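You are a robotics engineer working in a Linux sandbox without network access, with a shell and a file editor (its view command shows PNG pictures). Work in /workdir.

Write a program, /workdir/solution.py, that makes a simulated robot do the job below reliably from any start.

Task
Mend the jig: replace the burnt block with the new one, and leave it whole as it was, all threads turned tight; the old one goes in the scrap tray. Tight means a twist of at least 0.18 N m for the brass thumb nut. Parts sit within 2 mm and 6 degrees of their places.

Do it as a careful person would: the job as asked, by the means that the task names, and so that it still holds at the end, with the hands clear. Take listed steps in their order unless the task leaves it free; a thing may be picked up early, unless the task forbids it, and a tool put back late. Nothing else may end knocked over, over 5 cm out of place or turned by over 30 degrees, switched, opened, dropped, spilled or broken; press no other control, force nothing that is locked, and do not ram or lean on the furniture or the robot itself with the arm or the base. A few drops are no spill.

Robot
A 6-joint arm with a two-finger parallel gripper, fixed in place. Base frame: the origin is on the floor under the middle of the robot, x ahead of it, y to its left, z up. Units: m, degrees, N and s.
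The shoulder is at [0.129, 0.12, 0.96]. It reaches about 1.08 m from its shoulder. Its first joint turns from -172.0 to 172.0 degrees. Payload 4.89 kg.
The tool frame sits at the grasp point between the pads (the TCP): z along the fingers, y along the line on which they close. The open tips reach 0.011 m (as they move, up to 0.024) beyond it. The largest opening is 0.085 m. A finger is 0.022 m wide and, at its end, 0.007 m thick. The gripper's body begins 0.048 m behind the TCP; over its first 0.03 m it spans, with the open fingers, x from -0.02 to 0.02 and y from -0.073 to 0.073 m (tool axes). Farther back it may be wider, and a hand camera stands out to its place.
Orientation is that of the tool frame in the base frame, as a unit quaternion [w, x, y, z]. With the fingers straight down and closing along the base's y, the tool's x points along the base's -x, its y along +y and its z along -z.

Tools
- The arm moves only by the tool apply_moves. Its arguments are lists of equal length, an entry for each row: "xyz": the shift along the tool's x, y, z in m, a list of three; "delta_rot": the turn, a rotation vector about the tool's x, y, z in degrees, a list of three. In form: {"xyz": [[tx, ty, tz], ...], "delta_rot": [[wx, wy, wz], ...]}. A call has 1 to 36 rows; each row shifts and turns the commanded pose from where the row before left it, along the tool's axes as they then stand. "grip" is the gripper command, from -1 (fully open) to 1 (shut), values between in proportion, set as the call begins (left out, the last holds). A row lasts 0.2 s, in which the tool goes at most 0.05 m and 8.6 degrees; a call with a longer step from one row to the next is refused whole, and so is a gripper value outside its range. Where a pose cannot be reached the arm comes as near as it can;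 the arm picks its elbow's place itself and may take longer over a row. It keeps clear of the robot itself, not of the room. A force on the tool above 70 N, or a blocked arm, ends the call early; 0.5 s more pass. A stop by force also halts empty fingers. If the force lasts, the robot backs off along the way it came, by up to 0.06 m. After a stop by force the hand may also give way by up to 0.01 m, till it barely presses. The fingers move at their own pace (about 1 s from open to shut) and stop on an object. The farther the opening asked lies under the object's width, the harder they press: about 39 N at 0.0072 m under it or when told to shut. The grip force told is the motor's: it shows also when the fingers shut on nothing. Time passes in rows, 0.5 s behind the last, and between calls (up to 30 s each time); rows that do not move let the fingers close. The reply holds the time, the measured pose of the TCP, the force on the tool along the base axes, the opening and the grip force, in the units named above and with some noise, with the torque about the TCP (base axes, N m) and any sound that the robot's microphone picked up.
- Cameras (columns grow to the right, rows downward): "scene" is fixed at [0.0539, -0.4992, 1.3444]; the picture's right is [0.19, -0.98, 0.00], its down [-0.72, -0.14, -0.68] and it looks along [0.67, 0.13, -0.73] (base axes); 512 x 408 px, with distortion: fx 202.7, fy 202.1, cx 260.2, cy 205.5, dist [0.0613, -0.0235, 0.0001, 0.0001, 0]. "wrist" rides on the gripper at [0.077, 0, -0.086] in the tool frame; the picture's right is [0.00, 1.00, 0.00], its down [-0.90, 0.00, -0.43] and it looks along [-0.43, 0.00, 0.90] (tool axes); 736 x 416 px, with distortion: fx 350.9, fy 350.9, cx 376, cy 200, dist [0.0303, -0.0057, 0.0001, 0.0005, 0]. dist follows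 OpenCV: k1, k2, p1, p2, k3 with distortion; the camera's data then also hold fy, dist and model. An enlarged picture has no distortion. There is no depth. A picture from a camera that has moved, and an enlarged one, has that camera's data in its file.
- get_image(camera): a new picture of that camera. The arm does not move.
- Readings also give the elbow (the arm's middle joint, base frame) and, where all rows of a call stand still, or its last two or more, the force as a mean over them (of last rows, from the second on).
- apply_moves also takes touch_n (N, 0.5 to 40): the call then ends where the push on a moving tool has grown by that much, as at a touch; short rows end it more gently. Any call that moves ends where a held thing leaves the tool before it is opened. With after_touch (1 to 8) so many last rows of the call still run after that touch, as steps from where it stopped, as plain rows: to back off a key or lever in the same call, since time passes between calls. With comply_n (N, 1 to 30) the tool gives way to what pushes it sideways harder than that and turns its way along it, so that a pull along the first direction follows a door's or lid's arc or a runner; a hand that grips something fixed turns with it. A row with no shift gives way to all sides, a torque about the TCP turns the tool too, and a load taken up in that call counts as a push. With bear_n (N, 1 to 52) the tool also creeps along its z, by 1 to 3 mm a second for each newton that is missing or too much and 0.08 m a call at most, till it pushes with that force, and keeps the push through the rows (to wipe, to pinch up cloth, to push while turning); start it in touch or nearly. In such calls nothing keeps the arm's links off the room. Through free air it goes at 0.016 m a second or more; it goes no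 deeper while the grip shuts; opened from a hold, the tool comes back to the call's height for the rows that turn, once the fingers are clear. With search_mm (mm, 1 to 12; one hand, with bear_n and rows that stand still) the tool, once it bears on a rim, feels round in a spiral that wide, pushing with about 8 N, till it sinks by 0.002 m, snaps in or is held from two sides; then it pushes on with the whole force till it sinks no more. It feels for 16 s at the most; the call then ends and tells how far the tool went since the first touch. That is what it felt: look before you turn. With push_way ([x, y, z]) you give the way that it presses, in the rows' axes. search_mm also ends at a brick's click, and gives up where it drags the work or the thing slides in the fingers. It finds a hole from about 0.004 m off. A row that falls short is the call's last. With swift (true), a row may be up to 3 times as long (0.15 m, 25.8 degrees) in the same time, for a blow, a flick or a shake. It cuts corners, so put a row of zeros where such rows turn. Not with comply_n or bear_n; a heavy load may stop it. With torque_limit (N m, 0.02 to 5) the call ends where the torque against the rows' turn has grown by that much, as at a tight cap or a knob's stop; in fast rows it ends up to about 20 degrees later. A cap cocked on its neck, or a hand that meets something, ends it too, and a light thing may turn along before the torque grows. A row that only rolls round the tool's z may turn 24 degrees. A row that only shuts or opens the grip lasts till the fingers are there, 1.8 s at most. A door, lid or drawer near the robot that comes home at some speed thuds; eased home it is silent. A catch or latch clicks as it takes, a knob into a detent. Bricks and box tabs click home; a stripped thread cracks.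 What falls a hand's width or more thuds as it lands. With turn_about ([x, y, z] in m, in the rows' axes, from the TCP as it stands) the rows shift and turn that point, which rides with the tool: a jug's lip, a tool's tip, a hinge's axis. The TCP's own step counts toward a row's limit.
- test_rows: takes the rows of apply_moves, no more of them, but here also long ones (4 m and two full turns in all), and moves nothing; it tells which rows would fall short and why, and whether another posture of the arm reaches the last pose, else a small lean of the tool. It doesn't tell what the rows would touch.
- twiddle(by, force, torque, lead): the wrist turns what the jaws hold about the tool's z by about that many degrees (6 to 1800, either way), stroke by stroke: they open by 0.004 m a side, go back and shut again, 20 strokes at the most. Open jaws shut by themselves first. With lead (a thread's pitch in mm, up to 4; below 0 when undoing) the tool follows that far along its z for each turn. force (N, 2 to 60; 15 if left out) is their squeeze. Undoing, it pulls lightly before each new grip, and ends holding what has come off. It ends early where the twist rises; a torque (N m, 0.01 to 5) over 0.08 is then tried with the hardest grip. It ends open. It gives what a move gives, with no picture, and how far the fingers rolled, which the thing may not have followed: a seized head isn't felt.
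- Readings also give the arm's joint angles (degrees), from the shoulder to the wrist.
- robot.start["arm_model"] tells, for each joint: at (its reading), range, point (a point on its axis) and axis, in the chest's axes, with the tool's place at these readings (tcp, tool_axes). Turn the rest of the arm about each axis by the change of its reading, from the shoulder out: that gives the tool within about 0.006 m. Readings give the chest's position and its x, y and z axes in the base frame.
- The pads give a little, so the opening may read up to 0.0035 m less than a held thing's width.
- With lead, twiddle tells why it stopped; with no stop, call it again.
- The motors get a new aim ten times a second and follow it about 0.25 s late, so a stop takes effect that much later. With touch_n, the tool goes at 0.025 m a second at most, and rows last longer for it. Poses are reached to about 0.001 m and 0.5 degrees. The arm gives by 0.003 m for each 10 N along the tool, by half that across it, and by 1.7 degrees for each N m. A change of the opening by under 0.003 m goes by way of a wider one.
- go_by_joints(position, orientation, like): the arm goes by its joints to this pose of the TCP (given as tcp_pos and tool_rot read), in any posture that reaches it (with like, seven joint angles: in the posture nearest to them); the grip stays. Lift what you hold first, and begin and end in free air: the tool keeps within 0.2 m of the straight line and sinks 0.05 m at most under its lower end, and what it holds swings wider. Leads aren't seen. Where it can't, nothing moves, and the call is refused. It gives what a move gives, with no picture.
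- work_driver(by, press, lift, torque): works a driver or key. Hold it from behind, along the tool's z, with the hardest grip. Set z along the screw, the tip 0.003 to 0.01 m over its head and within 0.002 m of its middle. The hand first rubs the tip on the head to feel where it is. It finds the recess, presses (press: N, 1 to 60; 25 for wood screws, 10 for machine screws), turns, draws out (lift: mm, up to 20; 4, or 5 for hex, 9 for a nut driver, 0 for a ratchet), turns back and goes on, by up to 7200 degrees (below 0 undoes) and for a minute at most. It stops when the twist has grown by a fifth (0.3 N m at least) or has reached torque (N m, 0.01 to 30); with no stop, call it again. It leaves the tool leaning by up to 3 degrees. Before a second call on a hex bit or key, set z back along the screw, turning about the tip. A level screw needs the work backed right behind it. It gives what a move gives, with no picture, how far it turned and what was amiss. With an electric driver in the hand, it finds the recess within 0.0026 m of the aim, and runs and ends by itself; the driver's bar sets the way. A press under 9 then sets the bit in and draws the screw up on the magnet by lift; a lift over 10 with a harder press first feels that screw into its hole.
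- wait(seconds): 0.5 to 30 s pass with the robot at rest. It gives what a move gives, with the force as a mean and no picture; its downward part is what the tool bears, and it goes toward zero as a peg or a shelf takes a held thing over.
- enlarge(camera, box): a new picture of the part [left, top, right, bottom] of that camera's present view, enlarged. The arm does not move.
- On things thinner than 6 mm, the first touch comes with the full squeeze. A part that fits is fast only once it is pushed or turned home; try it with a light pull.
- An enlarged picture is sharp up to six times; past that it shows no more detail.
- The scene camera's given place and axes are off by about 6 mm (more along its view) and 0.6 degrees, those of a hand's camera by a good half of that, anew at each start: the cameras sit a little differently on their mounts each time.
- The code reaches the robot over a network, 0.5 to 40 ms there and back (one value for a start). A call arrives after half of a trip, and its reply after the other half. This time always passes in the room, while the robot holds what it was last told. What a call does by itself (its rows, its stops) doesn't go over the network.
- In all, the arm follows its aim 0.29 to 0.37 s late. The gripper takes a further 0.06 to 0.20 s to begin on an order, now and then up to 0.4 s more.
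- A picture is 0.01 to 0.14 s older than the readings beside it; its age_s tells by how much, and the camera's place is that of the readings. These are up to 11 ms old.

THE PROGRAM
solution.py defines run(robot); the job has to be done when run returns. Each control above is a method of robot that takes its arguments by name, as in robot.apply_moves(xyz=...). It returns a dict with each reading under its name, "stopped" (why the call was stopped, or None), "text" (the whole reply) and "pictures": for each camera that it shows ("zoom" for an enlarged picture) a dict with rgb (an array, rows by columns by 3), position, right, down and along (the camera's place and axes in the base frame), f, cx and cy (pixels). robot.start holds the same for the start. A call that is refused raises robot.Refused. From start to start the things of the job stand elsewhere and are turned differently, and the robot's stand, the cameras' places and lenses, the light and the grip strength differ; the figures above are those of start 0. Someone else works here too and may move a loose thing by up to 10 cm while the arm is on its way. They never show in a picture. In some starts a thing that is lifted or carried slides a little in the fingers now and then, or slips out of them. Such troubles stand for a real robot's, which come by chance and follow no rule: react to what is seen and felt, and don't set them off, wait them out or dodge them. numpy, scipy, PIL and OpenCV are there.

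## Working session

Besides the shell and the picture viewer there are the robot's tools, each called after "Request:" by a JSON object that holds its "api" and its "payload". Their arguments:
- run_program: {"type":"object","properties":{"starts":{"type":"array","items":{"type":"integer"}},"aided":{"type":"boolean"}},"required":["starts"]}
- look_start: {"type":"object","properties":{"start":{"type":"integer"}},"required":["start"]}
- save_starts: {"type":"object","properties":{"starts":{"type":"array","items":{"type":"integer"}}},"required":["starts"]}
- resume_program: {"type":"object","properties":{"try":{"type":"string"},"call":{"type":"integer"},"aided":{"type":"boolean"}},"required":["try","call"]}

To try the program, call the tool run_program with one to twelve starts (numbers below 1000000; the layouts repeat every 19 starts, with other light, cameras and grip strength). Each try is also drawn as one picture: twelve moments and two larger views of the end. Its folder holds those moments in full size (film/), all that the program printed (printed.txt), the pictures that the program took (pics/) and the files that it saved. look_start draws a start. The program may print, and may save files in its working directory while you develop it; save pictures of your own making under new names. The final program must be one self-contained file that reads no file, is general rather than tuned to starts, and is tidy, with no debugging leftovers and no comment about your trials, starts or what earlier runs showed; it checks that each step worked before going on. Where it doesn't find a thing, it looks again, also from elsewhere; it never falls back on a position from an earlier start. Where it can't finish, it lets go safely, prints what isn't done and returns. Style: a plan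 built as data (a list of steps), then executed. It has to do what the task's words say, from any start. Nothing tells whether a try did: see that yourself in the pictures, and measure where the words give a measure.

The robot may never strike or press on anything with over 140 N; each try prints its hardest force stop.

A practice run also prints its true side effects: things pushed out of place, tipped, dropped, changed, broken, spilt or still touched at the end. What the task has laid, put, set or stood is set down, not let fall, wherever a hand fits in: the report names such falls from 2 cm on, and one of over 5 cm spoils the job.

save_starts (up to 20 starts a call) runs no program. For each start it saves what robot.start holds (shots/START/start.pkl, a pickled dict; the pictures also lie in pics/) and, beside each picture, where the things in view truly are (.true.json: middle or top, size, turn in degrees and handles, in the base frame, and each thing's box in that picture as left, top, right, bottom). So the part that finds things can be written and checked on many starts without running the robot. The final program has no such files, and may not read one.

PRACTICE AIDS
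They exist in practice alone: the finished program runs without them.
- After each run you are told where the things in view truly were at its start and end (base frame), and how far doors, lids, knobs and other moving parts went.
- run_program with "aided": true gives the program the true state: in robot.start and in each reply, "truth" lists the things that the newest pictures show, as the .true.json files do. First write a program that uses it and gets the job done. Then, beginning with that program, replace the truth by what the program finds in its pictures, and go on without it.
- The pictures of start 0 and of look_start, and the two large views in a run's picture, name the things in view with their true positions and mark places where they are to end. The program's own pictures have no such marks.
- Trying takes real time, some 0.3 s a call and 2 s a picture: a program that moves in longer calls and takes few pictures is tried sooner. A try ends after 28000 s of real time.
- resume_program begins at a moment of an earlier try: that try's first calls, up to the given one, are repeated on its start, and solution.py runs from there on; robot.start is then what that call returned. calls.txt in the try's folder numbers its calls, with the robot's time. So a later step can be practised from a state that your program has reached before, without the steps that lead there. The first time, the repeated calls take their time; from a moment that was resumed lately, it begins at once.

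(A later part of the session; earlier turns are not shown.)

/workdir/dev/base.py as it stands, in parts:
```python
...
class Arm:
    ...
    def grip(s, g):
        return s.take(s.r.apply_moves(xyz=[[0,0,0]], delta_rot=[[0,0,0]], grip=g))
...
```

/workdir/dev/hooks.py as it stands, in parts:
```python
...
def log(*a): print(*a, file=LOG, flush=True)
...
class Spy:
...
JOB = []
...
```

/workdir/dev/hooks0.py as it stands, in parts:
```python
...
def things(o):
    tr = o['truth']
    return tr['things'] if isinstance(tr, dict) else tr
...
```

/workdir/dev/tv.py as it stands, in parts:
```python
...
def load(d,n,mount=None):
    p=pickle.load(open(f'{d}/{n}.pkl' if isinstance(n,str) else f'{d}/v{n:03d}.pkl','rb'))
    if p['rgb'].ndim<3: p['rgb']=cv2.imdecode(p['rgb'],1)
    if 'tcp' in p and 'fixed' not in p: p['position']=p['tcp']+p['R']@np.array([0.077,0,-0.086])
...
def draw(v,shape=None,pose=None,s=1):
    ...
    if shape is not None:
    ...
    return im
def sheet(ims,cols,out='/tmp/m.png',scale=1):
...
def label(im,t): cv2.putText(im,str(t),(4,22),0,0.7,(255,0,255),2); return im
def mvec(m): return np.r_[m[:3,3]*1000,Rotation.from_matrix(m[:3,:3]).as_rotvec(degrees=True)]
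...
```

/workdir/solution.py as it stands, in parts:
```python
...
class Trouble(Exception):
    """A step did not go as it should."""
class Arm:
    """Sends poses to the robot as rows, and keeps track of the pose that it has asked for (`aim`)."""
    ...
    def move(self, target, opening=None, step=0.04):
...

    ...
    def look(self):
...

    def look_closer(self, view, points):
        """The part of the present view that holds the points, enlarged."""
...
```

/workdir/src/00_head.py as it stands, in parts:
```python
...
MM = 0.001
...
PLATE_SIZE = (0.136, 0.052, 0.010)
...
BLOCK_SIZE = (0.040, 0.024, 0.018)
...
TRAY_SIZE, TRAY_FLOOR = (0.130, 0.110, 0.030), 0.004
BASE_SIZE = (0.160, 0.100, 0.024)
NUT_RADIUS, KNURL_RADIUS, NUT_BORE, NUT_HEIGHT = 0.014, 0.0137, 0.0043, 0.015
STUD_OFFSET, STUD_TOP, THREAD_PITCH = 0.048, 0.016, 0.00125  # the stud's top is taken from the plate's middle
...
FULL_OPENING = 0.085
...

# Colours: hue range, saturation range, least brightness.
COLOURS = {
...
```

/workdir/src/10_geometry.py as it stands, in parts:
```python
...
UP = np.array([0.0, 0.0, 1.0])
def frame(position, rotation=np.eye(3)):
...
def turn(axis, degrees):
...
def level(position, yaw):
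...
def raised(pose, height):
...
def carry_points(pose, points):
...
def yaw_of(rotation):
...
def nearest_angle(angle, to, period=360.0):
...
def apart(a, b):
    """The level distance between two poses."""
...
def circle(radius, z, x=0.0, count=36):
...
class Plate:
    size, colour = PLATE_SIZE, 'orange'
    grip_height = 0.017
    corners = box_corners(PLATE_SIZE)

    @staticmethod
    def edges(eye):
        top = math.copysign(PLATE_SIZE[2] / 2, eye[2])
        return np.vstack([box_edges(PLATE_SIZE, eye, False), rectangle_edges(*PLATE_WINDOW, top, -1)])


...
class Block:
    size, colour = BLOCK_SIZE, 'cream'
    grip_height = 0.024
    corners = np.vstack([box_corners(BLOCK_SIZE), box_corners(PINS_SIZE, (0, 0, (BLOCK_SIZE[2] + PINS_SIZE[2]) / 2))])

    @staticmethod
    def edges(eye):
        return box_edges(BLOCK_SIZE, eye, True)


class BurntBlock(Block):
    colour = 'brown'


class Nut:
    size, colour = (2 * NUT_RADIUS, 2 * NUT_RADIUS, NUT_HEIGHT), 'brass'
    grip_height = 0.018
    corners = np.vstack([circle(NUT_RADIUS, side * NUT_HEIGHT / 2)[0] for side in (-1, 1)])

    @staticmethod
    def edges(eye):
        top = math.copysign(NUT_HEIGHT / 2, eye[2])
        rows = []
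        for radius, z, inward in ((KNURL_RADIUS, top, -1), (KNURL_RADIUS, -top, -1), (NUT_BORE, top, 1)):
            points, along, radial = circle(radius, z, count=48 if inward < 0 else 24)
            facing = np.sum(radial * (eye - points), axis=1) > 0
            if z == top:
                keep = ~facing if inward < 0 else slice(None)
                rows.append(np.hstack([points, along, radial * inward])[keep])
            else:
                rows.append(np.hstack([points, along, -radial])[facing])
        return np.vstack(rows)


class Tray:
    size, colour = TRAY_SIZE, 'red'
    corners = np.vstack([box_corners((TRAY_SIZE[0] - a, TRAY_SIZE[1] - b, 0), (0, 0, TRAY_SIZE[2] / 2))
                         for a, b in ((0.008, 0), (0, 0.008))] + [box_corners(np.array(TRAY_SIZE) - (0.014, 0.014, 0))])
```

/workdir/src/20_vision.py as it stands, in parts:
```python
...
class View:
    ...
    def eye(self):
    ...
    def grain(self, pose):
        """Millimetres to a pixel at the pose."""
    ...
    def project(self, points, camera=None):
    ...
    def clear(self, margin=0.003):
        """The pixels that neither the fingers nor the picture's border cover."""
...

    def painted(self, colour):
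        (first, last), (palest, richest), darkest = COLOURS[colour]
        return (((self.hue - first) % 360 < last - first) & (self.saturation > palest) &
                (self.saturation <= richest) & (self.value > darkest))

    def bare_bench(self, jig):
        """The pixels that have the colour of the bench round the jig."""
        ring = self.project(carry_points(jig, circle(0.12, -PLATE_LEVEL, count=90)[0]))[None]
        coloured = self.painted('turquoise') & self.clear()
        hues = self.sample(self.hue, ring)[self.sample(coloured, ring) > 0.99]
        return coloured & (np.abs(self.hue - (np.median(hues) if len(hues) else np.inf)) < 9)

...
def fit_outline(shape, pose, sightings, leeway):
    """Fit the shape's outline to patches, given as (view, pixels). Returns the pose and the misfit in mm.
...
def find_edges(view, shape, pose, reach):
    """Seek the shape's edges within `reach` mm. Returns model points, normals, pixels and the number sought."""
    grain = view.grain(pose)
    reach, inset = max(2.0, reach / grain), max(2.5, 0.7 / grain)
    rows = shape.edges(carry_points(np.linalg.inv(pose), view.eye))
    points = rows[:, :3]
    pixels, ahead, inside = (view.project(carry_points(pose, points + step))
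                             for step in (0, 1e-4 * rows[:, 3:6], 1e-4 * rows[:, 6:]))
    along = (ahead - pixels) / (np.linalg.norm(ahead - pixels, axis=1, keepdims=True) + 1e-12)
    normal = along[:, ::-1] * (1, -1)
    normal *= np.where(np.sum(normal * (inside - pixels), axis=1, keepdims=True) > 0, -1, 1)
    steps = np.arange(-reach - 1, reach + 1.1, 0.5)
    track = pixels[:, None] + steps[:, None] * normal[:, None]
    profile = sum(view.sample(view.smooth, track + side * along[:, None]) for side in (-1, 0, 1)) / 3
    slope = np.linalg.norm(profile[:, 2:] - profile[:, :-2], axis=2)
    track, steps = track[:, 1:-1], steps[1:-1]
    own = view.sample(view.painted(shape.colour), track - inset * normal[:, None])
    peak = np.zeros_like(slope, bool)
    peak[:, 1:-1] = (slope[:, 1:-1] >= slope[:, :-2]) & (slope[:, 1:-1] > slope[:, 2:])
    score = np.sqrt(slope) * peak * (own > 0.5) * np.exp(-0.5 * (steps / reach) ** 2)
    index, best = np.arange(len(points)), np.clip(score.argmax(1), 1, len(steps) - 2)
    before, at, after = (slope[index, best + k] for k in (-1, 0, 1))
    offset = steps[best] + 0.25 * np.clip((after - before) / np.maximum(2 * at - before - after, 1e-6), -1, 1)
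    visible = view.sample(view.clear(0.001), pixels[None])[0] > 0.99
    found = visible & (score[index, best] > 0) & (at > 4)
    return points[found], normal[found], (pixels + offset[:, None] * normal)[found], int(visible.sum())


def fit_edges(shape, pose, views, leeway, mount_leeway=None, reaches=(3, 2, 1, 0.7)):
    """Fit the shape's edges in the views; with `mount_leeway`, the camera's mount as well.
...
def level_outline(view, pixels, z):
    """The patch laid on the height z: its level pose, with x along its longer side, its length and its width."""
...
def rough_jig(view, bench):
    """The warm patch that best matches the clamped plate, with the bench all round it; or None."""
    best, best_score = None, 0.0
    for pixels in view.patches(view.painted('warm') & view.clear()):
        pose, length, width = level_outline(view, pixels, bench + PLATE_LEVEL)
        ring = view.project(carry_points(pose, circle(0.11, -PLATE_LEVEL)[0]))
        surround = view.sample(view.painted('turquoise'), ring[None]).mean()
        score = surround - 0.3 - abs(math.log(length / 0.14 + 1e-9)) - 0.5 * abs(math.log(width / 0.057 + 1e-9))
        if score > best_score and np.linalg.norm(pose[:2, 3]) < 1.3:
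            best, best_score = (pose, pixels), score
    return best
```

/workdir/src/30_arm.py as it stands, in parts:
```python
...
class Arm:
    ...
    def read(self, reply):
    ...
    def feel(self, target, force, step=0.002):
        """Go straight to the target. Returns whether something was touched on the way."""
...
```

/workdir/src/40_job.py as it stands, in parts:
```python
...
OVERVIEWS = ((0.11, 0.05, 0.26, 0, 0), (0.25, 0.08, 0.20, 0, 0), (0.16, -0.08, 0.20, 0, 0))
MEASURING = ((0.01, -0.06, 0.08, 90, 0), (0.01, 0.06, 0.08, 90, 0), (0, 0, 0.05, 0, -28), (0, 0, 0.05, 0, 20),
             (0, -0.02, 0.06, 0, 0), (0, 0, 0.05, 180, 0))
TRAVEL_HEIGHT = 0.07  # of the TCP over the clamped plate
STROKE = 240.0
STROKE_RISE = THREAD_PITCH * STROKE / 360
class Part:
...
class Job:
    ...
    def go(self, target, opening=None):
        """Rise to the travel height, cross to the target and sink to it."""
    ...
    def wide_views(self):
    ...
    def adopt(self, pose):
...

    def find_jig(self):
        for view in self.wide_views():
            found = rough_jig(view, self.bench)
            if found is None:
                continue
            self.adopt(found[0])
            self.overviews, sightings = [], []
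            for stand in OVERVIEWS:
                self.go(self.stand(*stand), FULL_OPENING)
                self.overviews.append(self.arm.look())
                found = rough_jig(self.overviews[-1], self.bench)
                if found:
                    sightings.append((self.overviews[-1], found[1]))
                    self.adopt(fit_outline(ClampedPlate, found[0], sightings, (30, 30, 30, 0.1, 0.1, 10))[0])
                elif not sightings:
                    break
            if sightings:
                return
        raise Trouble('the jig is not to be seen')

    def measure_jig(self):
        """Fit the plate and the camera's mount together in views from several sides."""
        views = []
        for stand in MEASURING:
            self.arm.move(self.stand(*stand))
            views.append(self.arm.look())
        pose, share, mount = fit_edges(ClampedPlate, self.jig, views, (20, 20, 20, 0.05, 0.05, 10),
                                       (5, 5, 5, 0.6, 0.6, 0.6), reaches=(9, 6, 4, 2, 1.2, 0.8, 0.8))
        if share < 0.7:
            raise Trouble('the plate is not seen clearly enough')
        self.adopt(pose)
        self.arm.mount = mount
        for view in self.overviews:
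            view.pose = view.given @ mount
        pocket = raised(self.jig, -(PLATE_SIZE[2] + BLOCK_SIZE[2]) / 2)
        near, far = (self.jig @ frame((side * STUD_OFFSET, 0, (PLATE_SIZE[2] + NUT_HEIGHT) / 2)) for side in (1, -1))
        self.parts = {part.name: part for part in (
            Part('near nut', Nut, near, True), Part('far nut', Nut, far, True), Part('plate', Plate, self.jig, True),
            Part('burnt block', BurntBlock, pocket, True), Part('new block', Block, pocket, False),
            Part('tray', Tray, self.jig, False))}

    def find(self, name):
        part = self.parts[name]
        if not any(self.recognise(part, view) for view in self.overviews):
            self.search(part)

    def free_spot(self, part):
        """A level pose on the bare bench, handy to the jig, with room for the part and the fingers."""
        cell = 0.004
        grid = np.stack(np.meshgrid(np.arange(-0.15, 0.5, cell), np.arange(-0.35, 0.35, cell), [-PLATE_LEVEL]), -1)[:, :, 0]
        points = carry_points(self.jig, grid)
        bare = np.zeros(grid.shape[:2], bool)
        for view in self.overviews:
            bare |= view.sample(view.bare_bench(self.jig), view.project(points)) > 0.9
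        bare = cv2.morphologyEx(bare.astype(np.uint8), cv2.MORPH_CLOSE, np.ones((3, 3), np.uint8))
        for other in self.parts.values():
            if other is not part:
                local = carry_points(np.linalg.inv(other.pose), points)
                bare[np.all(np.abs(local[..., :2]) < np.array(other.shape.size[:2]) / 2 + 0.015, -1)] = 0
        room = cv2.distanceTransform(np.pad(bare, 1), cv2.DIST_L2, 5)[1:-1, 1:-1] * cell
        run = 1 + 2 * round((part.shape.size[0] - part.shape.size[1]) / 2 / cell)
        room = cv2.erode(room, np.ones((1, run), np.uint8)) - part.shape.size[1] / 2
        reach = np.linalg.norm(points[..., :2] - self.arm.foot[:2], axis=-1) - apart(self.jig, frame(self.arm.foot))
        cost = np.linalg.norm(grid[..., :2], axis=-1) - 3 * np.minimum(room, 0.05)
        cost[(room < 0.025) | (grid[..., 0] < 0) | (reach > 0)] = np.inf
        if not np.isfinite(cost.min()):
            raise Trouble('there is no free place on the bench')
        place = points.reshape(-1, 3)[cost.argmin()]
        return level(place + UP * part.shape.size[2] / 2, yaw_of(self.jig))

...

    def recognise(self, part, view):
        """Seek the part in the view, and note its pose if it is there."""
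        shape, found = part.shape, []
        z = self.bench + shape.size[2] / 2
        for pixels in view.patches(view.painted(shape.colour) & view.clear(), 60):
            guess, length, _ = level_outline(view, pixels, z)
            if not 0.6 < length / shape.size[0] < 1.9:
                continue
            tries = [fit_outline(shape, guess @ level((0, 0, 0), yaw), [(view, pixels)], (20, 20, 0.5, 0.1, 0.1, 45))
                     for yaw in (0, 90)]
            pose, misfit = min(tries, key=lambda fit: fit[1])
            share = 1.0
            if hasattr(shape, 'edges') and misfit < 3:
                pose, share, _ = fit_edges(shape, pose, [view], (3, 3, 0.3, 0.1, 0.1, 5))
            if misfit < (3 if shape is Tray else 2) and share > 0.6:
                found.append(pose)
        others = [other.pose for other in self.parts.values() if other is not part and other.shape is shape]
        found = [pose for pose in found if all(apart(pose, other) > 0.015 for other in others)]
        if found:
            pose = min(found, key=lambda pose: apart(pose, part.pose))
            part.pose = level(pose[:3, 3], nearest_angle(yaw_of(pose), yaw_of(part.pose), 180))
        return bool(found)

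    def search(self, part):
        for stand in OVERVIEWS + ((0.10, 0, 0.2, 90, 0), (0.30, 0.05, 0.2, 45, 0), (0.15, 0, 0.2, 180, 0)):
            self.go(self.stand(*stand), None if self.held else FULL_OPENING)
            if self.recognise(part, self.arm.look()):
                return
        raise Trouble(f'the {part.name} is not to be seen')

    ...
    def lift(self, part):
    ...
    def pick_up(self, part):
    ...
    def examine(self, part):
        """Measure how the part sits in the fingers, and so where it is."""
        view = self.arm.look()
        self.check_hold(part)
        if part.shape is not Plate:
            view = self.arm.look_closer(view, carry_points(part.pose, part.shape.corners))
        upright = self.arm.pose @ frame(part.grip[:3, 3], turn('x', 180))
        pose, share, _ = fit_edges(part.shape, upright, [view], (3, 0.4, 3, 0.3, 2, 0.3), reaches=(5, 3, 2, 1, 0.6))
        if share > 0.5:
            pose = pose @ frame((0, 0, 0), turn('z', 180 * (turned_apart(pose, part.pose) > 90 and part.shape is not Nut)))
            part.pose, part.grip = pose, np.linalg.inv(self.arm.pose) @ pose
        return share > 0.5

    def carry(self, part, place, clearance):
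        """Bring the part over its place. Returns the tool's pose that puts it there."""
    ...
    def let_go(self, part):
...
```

View /tmp/m.png

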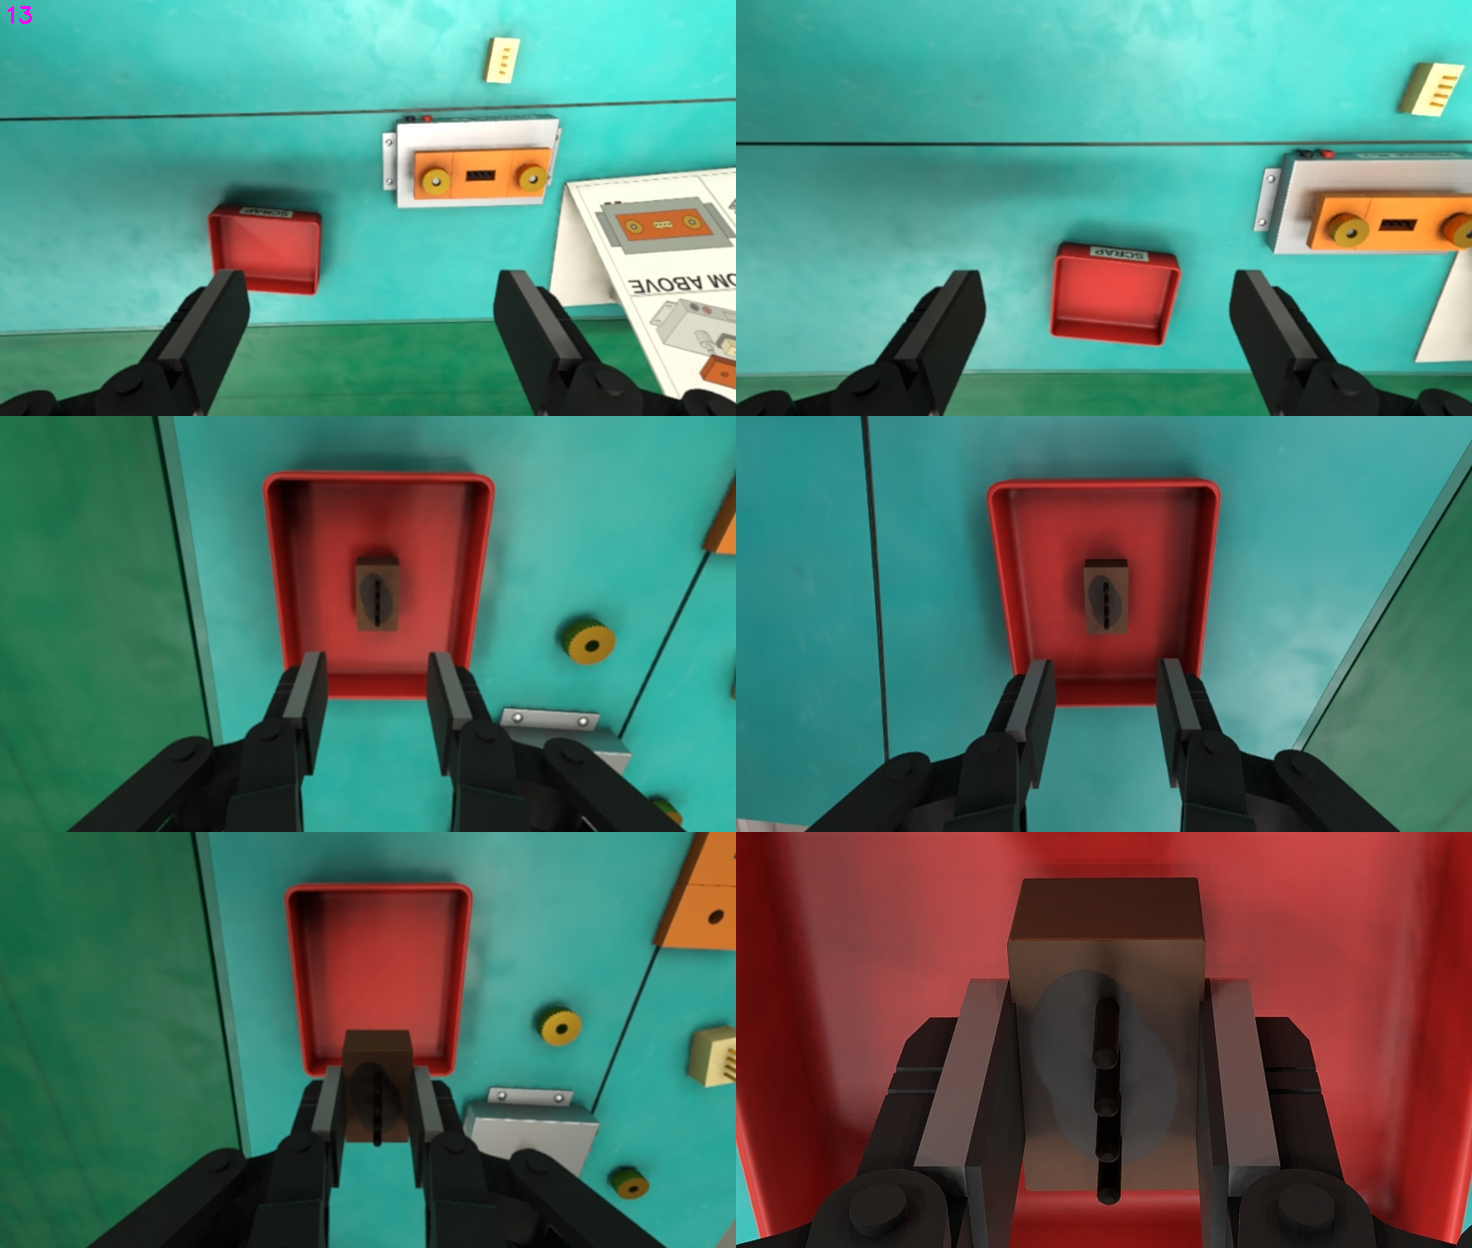

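```bash
cd /workdir; python3 - <<'E'
s=open('src/00_head.py').read()
a=s.index("# Colours:")
s=s[:a]+'''# Colours as (hue range, least saturation). Each thing has a wide range first, then narrower ones.
ORANGE = (((10, 45), 0.35), ((10, 31), 0.55))
CREAM = (((28, 110), 0.08), ((32, 80), 0.2))
BRASS = (((27, 140), 0.08), ((33, 140), 0.5), ((35, 75), 0.25))
BROWN = (((6, 60), 0.12), ((10, 45), 0.3))
RED = (((-25, 11), 0.3),)
WARM = ((12, 75), 0.45)
TURQUOISE = ((150, 200), 0.3)


'''
s=s.replace("NUT_RADIUS, KNURL_RADIUS, NUT_BORE, NUT_HEIGHT = 0.014, 0.0137, 0.0043, 0.015","NUT_RADIUS, NUT_BORE, NUT_HEIGHT = 0.014, 0.0043, 0.015\nKNURL_RADIUS, KNURL_HEIGHT = 0.0137, 0.011")
open('src/00_head.py','w').write(s)

s=open('src/10_geometry.py').read()
for a,b in (("size, colour = PLATE_SIZE, 'orange'","size, colours = PLATE_SIZE, ORANGE\n    rests = ((0, 0),)"),
 ("size, colour = BLOCK_SIZE, 'cream'","size, colours = BLOCK_SIZE, CREAM\n    rests = ((0, 0), (90, 0), (0, 90), (136, 0))"),
 ("colour = 'brown'","colours = BROWN"),("size, colour = (2 * NUT_RADIUS, 2 * NUT_RADIUS, NUT_HEIGHT), 'brass'","size, colours = (2 * NUT_RADIUS, 2 * NUT_RADIUS, NUT_HEIGHT), BRASS\n    rests = ((0, 0), (30, 0), (90, 0))"),
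 ("size, colour = TRAY_SIZE, 'red'","size, colours = TRAY_SIZE, RED")):
    assert a in s,a; s=s.replace(a,b)
a=s.index("    corners = np.vstack([circle(NUT_RADIUS, side * NUT_HEIGHT / 2)"); b=s.index("class Tray")
s=s[:a]+'''    corners = np.vstack([circle(NUT_RADIUS, NUT_HEIGHT / 2 - depth)[0] for depth in (0, KNURL_HEIGHT)] +
                        [circle(0.008, -NUT_HEIGHT / 2)[0]])

    @staticmethod
    def edges(eye):
        faces = (NUT_HEIGHT / 2, NUT_HEIGHT / 2 - KNURL_HEIGHT)
        near, far = faces if eye[2] > np.mean(faces) else faces[::-1]
        points, along, radial = circle(KNURL_RADIUS, near, count=48)
        facing = radial @ eye > KNURL_RADIUS
        bore = np.hstack(circle(NUT_BORE, math.copysign(NUT_HEIGHT / 2, near - far), count=24))
        return np.vstack([np.hstack([points, along, -radial]), bore,
                          np.hstack([points + UP * (far - near), along, -radial])[facing]])


'''+s[b:]
open('src/10_geometry.py','w').write(s)

s=open('src/20_vision.py').read()
a=s.index("    def painted(self"); b=s.index("    def bare_bench")
s=s[:a]+'''    def painted(self, colour):
        (first, last), palest = colour
        return ((self.hue - first) % 360 < last - first) & (self.saturation > palest) & (self.value > 0.06)

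'''+s[b:]
s=s.replace("painted('turquoise')","painted(TURQUOISE)").replace("painted('warm')","painted(WARM)").replace("view.painted(shape.colour)","view.painted(shape.colours[0])")
open('src/20_vision.py','w').write(s)
E
cat > dev/t7.py <<'E'
exec(open('dev/tv.py').read())
ims=[]
for s,n in ((0,11),(0,14),(7,11),(7,14),(13,11),(17,11),(4,11),(4,14)):
    v=load(f'runs/011_start{s}',n); pose,grip,_=v.d['parts'][v.d['held']]
    p0=v.tool@frame(grip[:3,3],turn('x',180))
    p,q,_=fit_edges(Nut,p0,[v],(3,.4,3,.3,2,.3),reaches=(5,3,2,1,.6))
    pts,nr,px,_=find_edges(v,Nut,p,0.6); e=np.sum((px-v.project(carry_points(p,pts)))*nr,1)*v.grain(p)
    r=np.hypot(pts[:,0],pts[:,1]); top=pts[:,2]>0
    print(s,n,'%.2f'%q,mvec(np.linalg.inv(p0)@p),'rim %.2f bore %.2f low %.2f'%(e[top&(r>.01)].mean(),e[r<.01].mean(),e[~top].mean()), len(e))
    ims.append(label(draw(v,Nut,p),f'{s} {q:.2f}')[:,150:590])
sheet(ims[:4],4)
E
python3 dev/t7.py
```

```text
0 11 0.75 [-0.65  0.15 -0.86 -0.01 -0.46 -0.  ] rim 0.10 bore -0.13 low -0.19 71
0 14 0.76 [ 0.03  0.12 -0.54 -0.01  1.11  0.  ] rim -0.07 bore -0.06 low -0.21 65
7 11 0.69 [ 0.16  0.13 -1.09  0.    0.55 -0.  ] rim -0.05 bore -0.09 low -0.20 68
7 14 0.76 [-0.68  0.12 -0.99 -0.   -0.2  -0.  ] rim 0.07 bore -0.13 low -0.20 69
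13 11 0.74 [ 0.36  0.02 -0.56 -0.01  1.06  0.  ] rim -0.04 bore -0.08 low -0.18 71
17 11 0.69 [ 0.31  0.13 -1.19 -0.01  1.06  0.  ] rim -0.12 bore -0.06 low -0.23 67
4 11 0.73 [ 0.63  0.01 -1.18 -0.    1.1   0.  ] rim -0.07 bore -0.07 low -0.20 67
4 14 0.80 [ 0.44 -0.04 -2.44  0.02  0.23 -0.  ] rim 0.03 bore -0.10 low -0.22 68
```

```bash
cd /workdir; cat > dev/t7.py <<'E'
exec(open('dev/tv.py').read())
import re
D=[]
for s,n in ((0,11),(0,14),(7,11),(7,14),(13,11),(17,11),(17,14),(4,11),(4,14)):
    v=load(f'runs/011_start{s}',n); L=open(f'runs/011_start{s}/log.txt').read().split(f'view {n} ')[1]
    z=float(re.search(r'set_down.feel.*?p\[ *\S+ +\S+ +(\S+) *\]',L).group(1))
    D.append((v,z-757.5))
for KNURL_RADIUS,KNURL_HEIGHT,NUT_BORE in ((.0137,.011,.0043),(.0137,.0105,.0044),(.0136,.0105,.0044),(.0135,.0105,.0044),(.0135,.010,.0044),(.0134,.0105,.0043),(.0135,.011,.0044)):
    R=[]
    for v,dz in D:
        pose,grip,_=v.d['parts'][v.d['held']]
        p0=v.tool@frame(grip[:3,3],turn('x',180))
        p,q,_=fit_edges(Nut,p0,[v],(3,.4,3,.3,2,.3),reaches=(5,3,2,1,.6))
        pts,nr,px,_=find_edges(v,Nut,p,0.6); e=np.sum((px-v.project(carry_points(p,pts)))*nr,1)*v.grain(p)
        r=np.hypot(pts[:,0],pts[:,1]); top=pts[:,2]>0; g=mvec(np.linalg.inv(v.tool@frame((0,0,0),turn('x',180)))@p)
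        R.append([q,g[0],g[1],-g[2]-dz,g[4],e[top&(r>.01)].mean(),e[r<.01].mean(),e[~top].mean()])
    print(KNURL_RADIUS,KNURL_HEIGHT,NUT_BORE,'q,x,y,dz,pitch,rim,bore,low',np.mean(R,0),np.std(R,0)[:5])
E
python3 dev/t7.py
```

```text
0.0137 0.011 0.0043 q,x,y,dz,pitch,rim,bore,low [ 0.74  0.02  0.07  0.6   0.49 -0.01 -0.09 -0.21] [0.03 0.42 0.08 0.58 0.59]
0.0137 0.0105 0.0044 q,x,y,dz,pitch,rim,bore,low [ 0.76  0.2   0.07  0.49  0.07  0.02 -0.   -0.13] [0.02 0.53 0.1  0.62 0.57]
0.0136 0.0105 0.0044 q,x,y,dz,pitch,rim,bore,low [ 0.76  0.44  0.06  0.18  0.17  0.06  0.01 -0.08] [0.02 0.54 0.1  0.62 0.49]
0.0135 0.0105 0.0044 q,x,y,dz,pitch,rim,bore,low [ 0.77  0.64  0.06 -0.09  0.29  0.1   0.03 -0.03] [0.03 0.55 0.1  0.65 0.39]
0.0135 0.01 0.0044 q,x,y,dz,pitch,rim,bore,low [ 0.77  1.08  0.04 -0.59  0.14  0.05  0.05  0.07] [0.02 0.69 0.1  0.83 0.4 ]
0.0134 0.0105 0.0043 q,x,y,dz,pitch,rim,bore,low [ 0.75  1.25  0.04 -0.89  0.51  0.06 -0.03 -0.07] [0.01 0.53 0.1  0.61 0.51]
0.0135 0.011 0.0044 q,x,y,dz,pitch,rim,bore,low [ 0.75  0.3   0.07  0.29  0.45  0.13  0.02 -0.15] [0.02 0.37 0.1  0.49 0.45]
```

```bash
cd /workdir; python3 - <<'E'
s=open('src/00_head.py').read()
s=s.replace("0.014, 0.0043, 0.015","0.014, 0.0044, 0.015").replace("0.0137, 0.011","0.0136, 0.0105")
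open('src/00_head.py','w').write(s)
s=open('src/10_geometry.py').read()
s=s.replace("circle(KNURL_RADIUS, near, count=48)","circle(KNURL_RADIUS, near, count=75)").replace("near - far), count=24)","near - far), count=36)")
open('src/10_geometry.py','w').write(s)

s=open('src/20_vision.py').read()
s=s.rstrip('\n')+'''


def patches_like(shape, view, z):
    """Patches of the shape's colours and of about its size, each with its level pose at the height z."""
    found = []
    for colour in shape.colours:
        mask = cv2.morphologyEx((view.painted(colour) & view.clear()).astype(np.uint8), cv2.MORPH_OPEN, np.ones((3, 3)))
        for pixels in view.patches(mask, 60):
            pose, length, width = level_outline(view, pixels, z)
            if 0.6 < length / shape.size[0] < 2.0 and width > 0.5 * min(shape.size):
                found.append((pose, pixels))
    return found


def upright_fit(shape, guess, view, pixels):
    """The pose at the guess's height, standing level, that best gives the patch's outline; and the misfit."""
    return min((fit_outline(shape, guess @ level((0, 0, 0), yaw), [(view, pixels)], (20, 20, 0.5, 0.1, 0.1, 45))
                for yaw in (0, 90)), key=lambda fit: fit[1])


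def tumbled_fits(shape, guess, view, pixels):
    """Poses at any height and on any side that give the patch's outline, the best first."""
    fits = [fit_outline(shape, guess @ frame((0, 0, 0), turn('z', yaw) @ turn('xy', rest)), [(view, pixels)], (20,) * 6)
            for rest in shape.rests for yaw in ((0, 90, 180, 270) if any(rest) else (0, 90))]
    return [pose for pose, misfit in sorted(fits, key=lambda fit: fit[1]) if misfit < 1.5]


'''
open('src/20_vision.py','w').write(s)

s=open('src/40_job.py').read()
a=s.index("    def find_jig(self):"); b=s.index("        pocket = raised")
s=s[:a]+'''    def find_jig(self):
        for view in self.wide_views():
            found = rough_jig(view, self.bench)
            if found:
                self.adopt(found[0])
                self.go(self.stand(*OVERVIEWS[0]), FULL_OPENING)
                view = self.arm.look()
                found = rough_jig(view, self.bench)
            if found:
                pose, _ = fit_outline(ClampedPlate, found[0], [(view, found[1])], (30, 30, 30, 0.1, 0.1, 10))
                pose, share, _ = fit_edges(ClampedPlate, pose, [view], (20, 20, 20, 0.1, 0.1, 10), reaches=(6, 4, 2, 2))
                if share > 0.6:
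                    self.adopt(pose)
                    return
        raise Trouble('the jig is not to be seen')

    def measure_jig(self):
        """Fit the plate and the camera's mount together in views from several sides, first from afar."""
        views = []
        for stands, reaches in zip(MEASURING, ((14, 10, 7, 4, 2, 1.2), (4, 2, 1.2, 0.8, 0.8))):
            for stand in stands:
                self.arm.move(self.stand(*stand), FULL_OPENING)
                views.append(self.arm.look())
            pose, share, mount = fit_edges(ClampedPlate, self.jig, views, (20, 20, 20, 0.05, 0.05, 10),
                                           (8, 8, 8, 0.6, 0.6, 0.6), reaches)
            if share < 0.7:
                raise Trouble('the plate is not seen clearly enough')
            self.adopt(pose)
            self.arm.mount = mount
'''+s[b:]
a=s.index("MEASURING ="); b=s.index("TRAVEL_HEIGHT")
s=s[:a]+'''MEASURING = (((0.02, 0.06, 0.11, 90, 0), (0.02, -0.06, 0.11, 90, 0), (0, 0, 0.09, 0, -28)),
             ((0, 0, 0.05, 0, 20), (0, -0.02, 0.06, 0, 0), (0, 0, 0.05, 0, -28), (0, 0, 0.05, 180, 0)))
'''+s[b:]
a=s.index("    def find(self, name):"); b=s.index("    def free_spot")
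s=s[:a]+'''    def survey(self, *names):
        """Take overviews of the bench, and find the named things."""
        missing, self.overviews = [self.parts[name] for name in names], []
        for stand in OVERVIEWS:
            self.go(self.stand(*stand), FULL_OPENING)
            self.overviews.append(self.arm.look())
            missing = [part for part in missing if not self.recognise(part, self.overviews[-1])]
        for part in missing:
            self.search(part)

'''+s[b:]
a=s.index("    def recognise("); b=s.index("    def search(")
s=s[:a]+'''    def recognise(self, part, view):
        """Seek the part in the present view, first standing on the bench and then lying anyhow, and note its pose."""
        shape = part.shape
        others = [other.pose for other in self.parts.values() if other is not part and other.shape is shape]
        patches = [(guess, pixels) for guess, pixels in patches_like(shape, view, self.bench + shape.size[2] / 2)
                   if apart(guess, self.jig) < WORK_RADIUS and all(apart(guess, other) > 0.02 for other in others)]
        patches.sort(key=lambda patch: round(apart(patch[0], part.pose) / 0.03))
        for guess, pixels in patches:
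            pose, misfit = upright_fit(shape, guess, view, pixels)
            if misfit < 3 and shape is not Tray:
                close = self.arm.look_closer(view, carry_points(pose, shape.corners))
                pose, share, _ = fit_edges(shape, pose, [close], (3, 3, 0.5, 0.1, 0.1, 5))
                misfit += 3 * (share < 0.6)
            if misfit < 3:
                part.pose = level(pose[:3, 3], nearest_angle(yaw_of(pose), yaw_of(part.pose), 180))
                return True
        return False

'''+s[b:]
s=s.replace("STROKE = 240.0","WORK_RADIUS = 0.55  # loose things are sought this far from the jig\nSTROKE = 240.0")
s=s.replace("(3, 0.4, 3, 0.3, 2, 0.3)","(1, 0.4, 3, 0.3, 2, 0.3)")
open('src/40_job.py','w').write(s)
E
cat > dev/res.py <<'E'
def restore(robot, path):
    S = pickle.load(open(path, 'rb'))
    robot = Spy(robot)
    j = Job.__new__(Job); JOB.append(j); j.robot = robot; a = j.arm = Arm.__new__(Arm); a.robot = robot
    a.read(robot.wait(seconds=0.5)); a.aim = S['aim']; a.foot = S['foot']; a.camera_place = S['cam']; a.mount = S['mount']
    j.jig, j.bench, j.held, j.overviews, j.parts = S['jig'], S['bench'], None, [], {}
    for k, (home, pose, seated) in S['parts'].items():
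        p = Part(k, Nut if 'nut' in k else {'plate': Plate, 'burnt block': BurntBlock, 'new block': Block, 'tray': Tray}[k], home, seated); p.pose = pose; j.parts[k] = p
    return j
E
cat > dev/e10.py <<'E'
def run(robot):
    j = restore(robot, '/workdir/runs/011_start0/state.pkl'); a = j.arm
    def rel(part):
        return mvec(np.linalg.inv(part.home) @ a.pose @ part.grip)[[0, 1, 2, 5]].round(1)
    def trial(part, off, lead, yaw=0, search=4):
        home = part.home @ level((0, 0, 0), yaw)
        target = j.carry(part, home, lead + 0.006)
        target = part.home @ level((off[0] * MM, off[1] * MM, 0), off[2]) @ np.linalg.inv(part.home) @ target
        a.move(raised(target, lead + 0.003), step=0.002); a.rest(); r0 = rel(part)
        t = a.feel(raised(target, -0.003), 5); r1 = rel(part); out = [part.name, off, 'start', r0, 'touch', r1]
        if r1[2] > (0.8 if part.shape is not Nut else 9.5):
            if part.shape is Block:
                a.feel(raised(target, -0.006), 18, 0.001); out += ['push', rel(part), 'snap' in a.reply['text']]
            else:
                t0 = a.reply['t']; a.read(a.robot.apply_moves(xyz=[[0, 0, 0]] * 5, delta_rot=[[0, 0, 0]] * 5, bear_n=10, search_mm=search)); a.aim = a.pose.copy()
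                out += ['search %.0fs' % (a.reply['t'] - t0), rel(part), a.force.round(1)]
        print(*out)
    b = j.parts['new block']; j.pick_up(b)
    for off in [(1.5, 0, 0), (0, 1.5, 0), (2.5, 0, 0), (0, -2.5, 0)]:
        trial(b, off, 0.008); j.lift(b)
    trial(b, (0, 0, 0), 0.008); j.let_go(b); a.look()
    p = j.parts['plate']; j.pick_up(p)
    for off in [(0.7, 0, 0), (0, 0.7, 0), (1.3, 0, 0), (0, 1.3, 0), (-2.5, 0, 0), (0, -2.5, 0), (0, 0, 1.0), (1.5, 1.5, 0.7)]:
        trial(p, off, 0.021); j.lift(p)
    trial(p, (0, 0, 0), 0.021); j.let_go(p); a.look()
    n = j.parts['near nut']; j.pick_up(n)
    for off in [(0.7, 0, 0), (0, 0.7, 0), (1.3, 0, 0), (0, 1.3, 0), (-2.5, 0, 0), (0, -2.5, 0), (0, 0, 0)]:
        trial(n, off, 0.012, yaw=90)
        if any(off): j.lift(n)
    pickle.dump(dict(jig=j.jig, bench=j.bench, parts={k: (p.home, p.pose, p.seated) for k, p in j.parts.items()}, mount=j.arm.mount, aim=j.arm.aim, foot=j.arm.foot, cam=j.arm.camera_place, grip=n.grip), open('state.pkl', 'wb'))
    a.rest()
E
cat src/[0-4]* dev/hooks.py dev/res.py dev/e10.py > solution.py; tail -2 runs/011_start0/calls.txt
```

```text
143 284.7 s wait
144 284.7 s get_image
```

Request:
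{"api": "resume_program", "payload": {"try": "runs/011_start0", "call": 143, "aided": true}}

```text
start 0: the program crashed; ended at 295 s after 10 calls; force stops 0; side effects: none; picture: runs/012_start0/film.png
truly, at the start (base frame, m): orange clamp plate middle [0.65, -0.61, 0.797], turned 180.0 degrees; new block middle [0.507, -0.483, 0.765], turned -163.0 degrees; brass thumb nut middle [0.698, -0.61, 0.81], turned -180.0 degrees; brass thumb nut middle [0.602, -0.61, 0.81], turned -180.0 degrees; scrap tray top [0.463, -0.743, 0.754], turned -177.0 degrees
truly, at the end (base frame, m): orange clamp plate middle [0.36, -0.532, 0.755], turned 180.0 degrees; new block middle [0.552, -0.408, 0.765], turned -163.0 degrees; brass thumb nut middle [0.488, -0.608, 0.757], turned 105.0 degrees; brass thumb nut middle [0.644, -0.5, 0.757], turned -13.0 degrees; burnt block middle [0.464, -0.744, 0.769], turned -176.0 degrees; scrap tray top [0.463, -0.743, 0.754], turned -177.0 degrees; scrap tray middle [0.463, -0.743, 0.765], turned -177.0 degrees
Traceback (most recent call last):
  File "solution.py", line 903, in run
    b = j.parts['new block']; j.pick_up(b)
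                              ~~~~~~~~~^^^
  File "solution.py", line 753, in pick_up
    self.reach_for(part)
    ~~~~~~~~~~~~~~^^^^^^
  File "solution.py", line 729, in reach_for
    raise Trouble(f'the {part.name} has been moved')
<run_path>.Trouble: the new block has been moved
```

```bash
cd /workdir; cut -c1-150 runs/012_start0/log.txt; python3 - <<'E'
s=open('dev/e10.py').read()
s=s.replace("    b = j.parts['new block']; j.pick_up(b)","""    def pick(p):
        for i in range(3):
            try: return j.pick_up(p)
            except Trouble as e: print(e)
    b = j.parts['new block']; pick(b)""").replace("; j.pick_up(p)\n","; pick(p)\n").replace("; j.pick_up(n)","; pick(n)")
open('dev/e10.py','w').write(s)
E
cat src/[0-4]* dev/hooks.py dev/res.py dev/e10.py > solution.py
```

```text
1 t288 restore r0 p[ 464.  -743.2  866.5] h-175.9 l[-0.   0.7] F[ 0.  -0.  -0.3] T[-0.01 -0.01  0.  ] w37.7 g0 
2 t290 go.move.follow r7 p[ 507.8 -483.5  867.5] h-163.0 l[ 0.1 -0.3] F[-0.1  0.3 -0.8] T[-0.05 -0.02  0.  ] w84.8 g0 
3 t291 reach_for.look.rest r0 p[ 507.9 -483.9  867.9] h-163.0 l[-0.1 -0.4] F[-0. -0. -0.] T[ 0.   -0.01  0.02] w84.8 g0 
   view 1 pick_up.reach_for.look
   view 2 reach_for.recognise.look_closer
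   edges Block at [ 507.89 -483.17  758.21] yaw 17.2 moved [-0.25 -0.14  0.05  0.   -0.01  0.15] share 0.87
6 t293 go.move.follow r2 p[ 507.7 -483.1  817.6] h-162.5 l[-0.1 -0.4] F[-0.6  0.5  0.1] T[ 0.04  0.02 -0.02] w52.0 g0 
7 t294 reach_for.look.rest r0 p[ 507.8 -483.2  817.8] h-162.5 l[-0.1 -0.4] F[ 0.5 -0.2 -0. ] T[-0.02  0.01  0.  ] w52.0 g0 
   view 3 pick_up.reach_for.look
   view 4 reach_for.recognise.look_closer
   edges Block at [ 517.66 -659.85  684.3 ] yaw -111.1 moved [-0.24  0.16 -0.   -0.    0.   -3.04] share 0.15
   view 5 reach_for.recognise.look_closer
   edges Block at [ 520.9  -664.45  685.27] yaw 176.3 moved [-1.29  1.03  0.03  0.   -0.    2.85] share 0.11
```

Request:
{"api": "resume_program", "payload": {"try": "runs/011_start0", "call": 143, "aided": true}}

```text
start 0: the program crashed; ended at 539 s after 174 calls; force stops 0; side effects: none; picture: runs/013_start0/film.png
truly, at the start (base frame, m): orange clamp plate middle [0.65, -0.61, 0.797], turned 180.0 degrees; new block middle [0.507, -0.483, 0.765], turned -163.0 degrees; brass thumb nut middle [0.698, -0.61, 0.81], turned -180.0 degrees; brass thumb nut middle [0.602, -0.61, 0.81], turned -180.0 degrees; scrap tray top [0.463, -0.743, 0.754], turned -177.0 degrees
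truly, at the end (base frame, m): orange clamp plate middle [0.65, -0.608, 0.813], turned -178.0 degrees; new block middle [0.65, -0.61, 0.789], turned 180.0 degrees; brass thumb nut middle [0.488, -0.608, 0.757], turned 105.0 degrees; brass thumb nut middle [0.689, -0.514, 0.757], turned 165.0 degrees; burnt block middle [0.464, -0.744, 0.769], turned -176.0 degrees; scrap tray top [0.463, -0.743, 0.754], turned -177.0 degrees; scrap tray middle [0.463, -0.743, 0.765], turned -177.0 degrees; test jig leaflet middle [0.992, -0.725, 0.883], turned 179.0 degrees
.3 -0.1] touch [-0.2  1.4  3.8 -0.1] push [-0.5  0.2 -0.7 -0.1] True
new block (2.5, 0, 0) start [ 1.9 -0.1 11.1 -0.1] touch [ 0.8  0.1  3.7 -0.1] push [-0.4  0.2 -0.8 -0. ] True
new block (0, -2.5, 0) start [-0.2 -2.4 11.  -0.1] touch [-0.4 -1.2  4.2 -0.1] push [-0.5  0.1 -0.7 -0. ] True
new block (0, 0, 0) start [-0.2 -0.4 11.  -0.1] touch [-0.6  0.3 -0.5 -0.1]
plate (0.7, 0, 0) start [ 0.7 -0.1 24.6 -0. ] touch [ 0.4  0.2  0.  -0. ]
plate (0, 0.7, 0) start [ 0.2  0.8 23.3  0. ] touch [-0.2  0.8 10.   0. ] search 3s [-0.1  0.7  0.1  0. ] [-0.5  1.   5.4]
plate (1.3, 0, 0) start [ 1.3 -0.2 24.1  0. ] touch [ 0.7  0.  10.   0. ] search 4s [0.3 0.7 0.3 0. ] [0.7 0.8 5.6]
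plate (0, 1.3, 0) start [ 0.4  1.3 24.   0. ] touch [ 0.4  1.4 21.2  0. ] search 3s [ 0.6  0.8 10.1  0. ] [-0.1  1.   5.1]
plate (-2.5, 0, 0) start [-2.8  0.6 23.5  0.1] touch [-2.4 -0.3 21.   0.1] search 5s [-0.4 -0.4  0.1  0.1] [-0.6  0.5  4.9]
plate (0, -2.5, 0) start [ 0.3 -2.4 23.6  0. ] touch [-0.1 -2.3 21.   0. ] search 5s [-0.6 -0.2 -0.1  0.2] [ 0.1 -0.2  4.6]
plate (0, 0, 1.0) start [ 0.5  0.5 23.9  0.8] touch [-0.2  0.2 10.   0.6] search 5s [-0.  -0.1  0.3 -0.2] [-0.4  0.5  5.7]
plate (1.5, 1.5, 0.7) start [ 1.1  1.6 23.7  0.7] touch [ 1.   1.7 20.7  0.7] search 17s [ 0.5  3.8 17.9  4.8] [-0.2  0.8  6.7]
plate (0, 0, 0) start [-0.2 -1.  21.6  0.4] touch [ 0.  -1.2 21.1  0.4] search 13s [ 0.7 -2.1 15.2  2.5] [-0.8 -0.6  6.8]
Traceback (most recent call last):
  File "solution.py", line 917, in run
    trial(n, off, 0.012, yaw=90)
    ~~~~~^^^^^^^^^^^^^^^^^^^^^^^
  File "solution.py", line 892, in trial
    target = j.carry(part, home, lead + 0.006)
  File "solution.py", line 774, in carry
    self.go(raised(place @ np.linalg.inv(part.grip), clearance))
    ~~~~~~~^^^^^^^^^^^^^^^^^^^^^^^^^^^^^^^^^^^^^^^^^^^^^^^^^^^^^
  File "solution.py", line 591, in go
    self.arm.move(at_height(target, floor), opening)
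    ~~~~~~~~~~~~~^^^^^^^^^^^^^^^^^^^^^^^^^^^^^^^^^^^
  File "solution.py", line 514, in move
    self.follow(self.line(target, step), opening)
    ~~~~~~~~~~~^^^^^^^^^^^^^^^^^^^^^^^^^^^^^^^^^^
  File "solution.py", line 498, in follow
    raise Trouble(stop)
<run_path>.Trouble: stopped in row 3: the held thing left the tool; the commanded pose is now the measured one
```

```bash
cd /workdir; head -4 runs/013_start0/printed.txt; grep -n "search\|heard\|felt\|trial r5" runs/013_start0/log.txt | grep -v "recognise\|view" | cut -c1-420 | sed 's/p\[.*\] w/ w/' | head -24; grep "edges Plate" runs/013_start0/log.txt | cut -c1-130; tail -12 runs/013_start0/log.txt | cut -c1-200
```

```text
the new block has been moved
new block (1.5, 0, 0) start [ 1.2  0.6 12.2 -0.1] touch [ 0.   0.2  3.6 -0.1] push [-0.3  0.2 -0.1 -0.1] True
new block (0, 1.5, 0) start [ 0.2  1.6 11.3 -0.1] touch [-0.2  1.4  3.8 -0.1] push [-0.5  0.2 -0.7 -0.1] True
new block (2.5, 0, 0) start [ 1.9 -0.1 11.1 -0.1] touch [ 0.8  0.1  3.7 -0.1] push [-0.4  0.2 -0.8 -0. ] True
37:32 t322 trial.feel.follow r10  w23.9 g39 heard: snap
38:33 t324 lift.feel.follow r8  w23.9 g39 heard: pop
47:41 t333 trial.feel.follow r10  w23.9 g39 heard: snap
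48:42 t336 lift.feel.follow r8  w23.9 g39 heard: pop
57:50 t345 trial.feel.follow r10  w23.9 g39 heard: snap
58:51 t347 lift.feel.follow r8  w23.9 g39 heard: pop
67:59 t356 trial.feel.follow r11  w23.9 g39 heard: snap
68:60 t358 lift.feel.follow r8  w23.9 g38 heard: pop
76:67 t365 trial.feel.follow r8  w23.9 g39 heard: snap | stopped in row 8: TOUCH
112:99 t406 trial r5  w52.0 g39 the tool went since the first touch: [-0.0001, 0.0001, -0.01] | stopped in row 5: it sank and bears again, or is held from two sides; the commanded pose is now the measured one
121:107 t419 trial r5  w52.0 g38 the tool went since the first touch: [0.0002, -0.0006, -0.01] | stopped in row 5: it sank and bears again, or is held from two sides; the commanded pose is now the measured one
130:115 t431 trial r5  w52.0 g38 the tool went since the first touch: [-0.0003, 0.0008, -0.011] | stopped in row 5: it sank and bears again, or is held from two sides; the commanded pose is now the measured one
139:123 t444 trial r5  w52.0 g38 the tool went since the first touch: [-0.0021, 0.0002, -0.021] | stopped in row 5: it sank and bears again, or is held from two sides; the commanded pose is now the measured one
148:131 t457 trial r5  w52.0 g39 the tool went since the first touch: [0.0003, -0.0021, -0.021] | stopped in row 5: it sank and bears again, or is held from two sides; the commanded pose is now the measured one
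157:139 t471 trial r5  w52.0 g39 the tool went since the first touch: [-0.0006, 0.0003, -0.01] | stopped in row 5: it sank and bears again, or is held from two sides; the commanded pose is now the measured one
166:147 t496 trial r5  w52.0 g38 the tool went since the first touch: [0.0013, -0.0019, -0.0026]
175:155 t518 trial r5  w52.0 g38 the tool went since the first touch: [-0.0026, 0.0007, -0.0058] | stopped in row 5: it sank and bears again, or is held from two sides; the commanded pose is now the measured one
   edges Plate at [ 360.46 -531.46  754.58] yaw -179.9 moved [ 0.11  0.11  0.96 -0.    0.03  0.09] share 1.00
   edges Plate at [ 360.41 -531.46  754.62] yaw 0.1 moved [-0.07  0.    0.87  0.   -0.03  0.1 ] share 1.00
   edges Plate at [ 648.9  -608.79  825.15] yaw 180.0 moved [ 0.51  0.09  0.39 -0.01 -0.09 -0.01] share 0.95
   edges Plate at [ 649.43 -609.88  823.98] yaw -180.0 moved [-0.03 -0.01  0.03 -0.01 -0.07  0.01] share 0.95
   edges Plate at [ 650.65 -609.18  823.41] yaw -180.0 moved [ 0.08  0.04 -0.08 -0.02 -0.09  0.04] share 0.94
   edges Plate at [ 650.28 -610.09  824.05] yaw -179.9 moved [-0.03 -0.09  0.04 -0.01 -0.07  0.05] share 0.95
   edges Plate at [ 650.3  -609.73  823.91] yaw -179.9 moved [ 0.08 -0.07 -0.05 -0.01 -0.04  0.05] share 0.93
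   edges Plate at [ 650.28 -609.7   823.3 ] yaw -180.0 moved [ 0.12  0.14 -0.1  -0.01 -0.11  0.05] share 0.95
   edges Plate at [ 649.47 -610.74  823.89] yaw -179.9 moved [-0.06 -0.09  0.08 -0.01 -0.2   0.07] share 0.93
   edges Plate at [ 649.74 -610.33  823.5 ] yaw 179.8 moved [ 0.14  0.19 -0.08 -0.01 -0.32  0.03] share 0.94
   edges Plate at [ 649.68 -607.67  820.93] yaw -179.6 moved [-0.18 -0.2   0.23 -0.01 -0.92  0.05] share 0.92
164 t527 go.move.follow r14 p[ 644.1 -500.4  866.4] h80.6 l[ 0.2 -0. ] F[ 0.3  0.5 -0.4] T[0.02 0.   0.01] w56.1 g0 
165 t528 go.move.follow r2 p[ 644.3 -500.5  809.9] h80.7 l[0.3 0.1] F[-0.3  0.  -0.4] T[ 0.01  0.   -0.02] w56.1 g0 
166 t529 reach_for.look.rest r0 p[ 644.3 -500.5  810.2] h80.7 l[ 0.2 -0. ] F[ 0.2 -0.2  0.1] T[ 0.02  0.01 -0.01] w56.1 g0 
   view 36 pick_up.reach_for.look
   view 37 reach_for.recognise.look_closer
   edges Nut at [ 643.75 -500.01  757.28] yaw 79.6 moved [ 0.9   0.16 -0.09  0.    0.   -0.  ] share 0.73
169 t532 reach_for.move.follow r1 p[ 643.5 -500.8  803.5] h79.7 l[ 0.2 -0. ] F[-0.1 -0.3  0.8] T[-0.01 -0.01  0.03] w43.9 g0 
170 t534 reach_for.feel.follow r8 p[ 643.9 -499.5  774.7] h79.7 l[ 0.2 -0. ] F[-0.3  0.5  0. ] T[ 0.02 -0.03  0.02] w43.9 g0 
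171 t535 pick_up.set_opening.follow r1 p[ 643.9 -499.4  774.8] h79.3 l[0.2 0.1] F[-0.1 -0.3 -0. ] T[ 0.01  0.02 -0.03] w27.8 g39 
172 t537 lift.feel.follow r8 p[ 644.1 -500.5  802.5] h79.3 l[ 0.2 -0. ] F[ 0.5 -0.8 -0.5] T[ 0.   -0.02  0.  ] w27.8 g39 
173 t538 go.move.follow r2 p[ 643.9 -500.4  866.9] h79.3 l[ 0.2 -0. ] F[-1.5  0.6  0.8] T[-0.01 -0.02 -0.03] w24.4 g1 
174 t540 go.move.follow r3 p[ 624.6 -545.4  865.8] h83.4 l[0.4 0.1] F[-2.7 -3.  -0.9] T[ 0.26 -0.2  -0.02] w0.0 g28 stopped in row 3: the held thing left the tool; the commanded pose is now the measur
```

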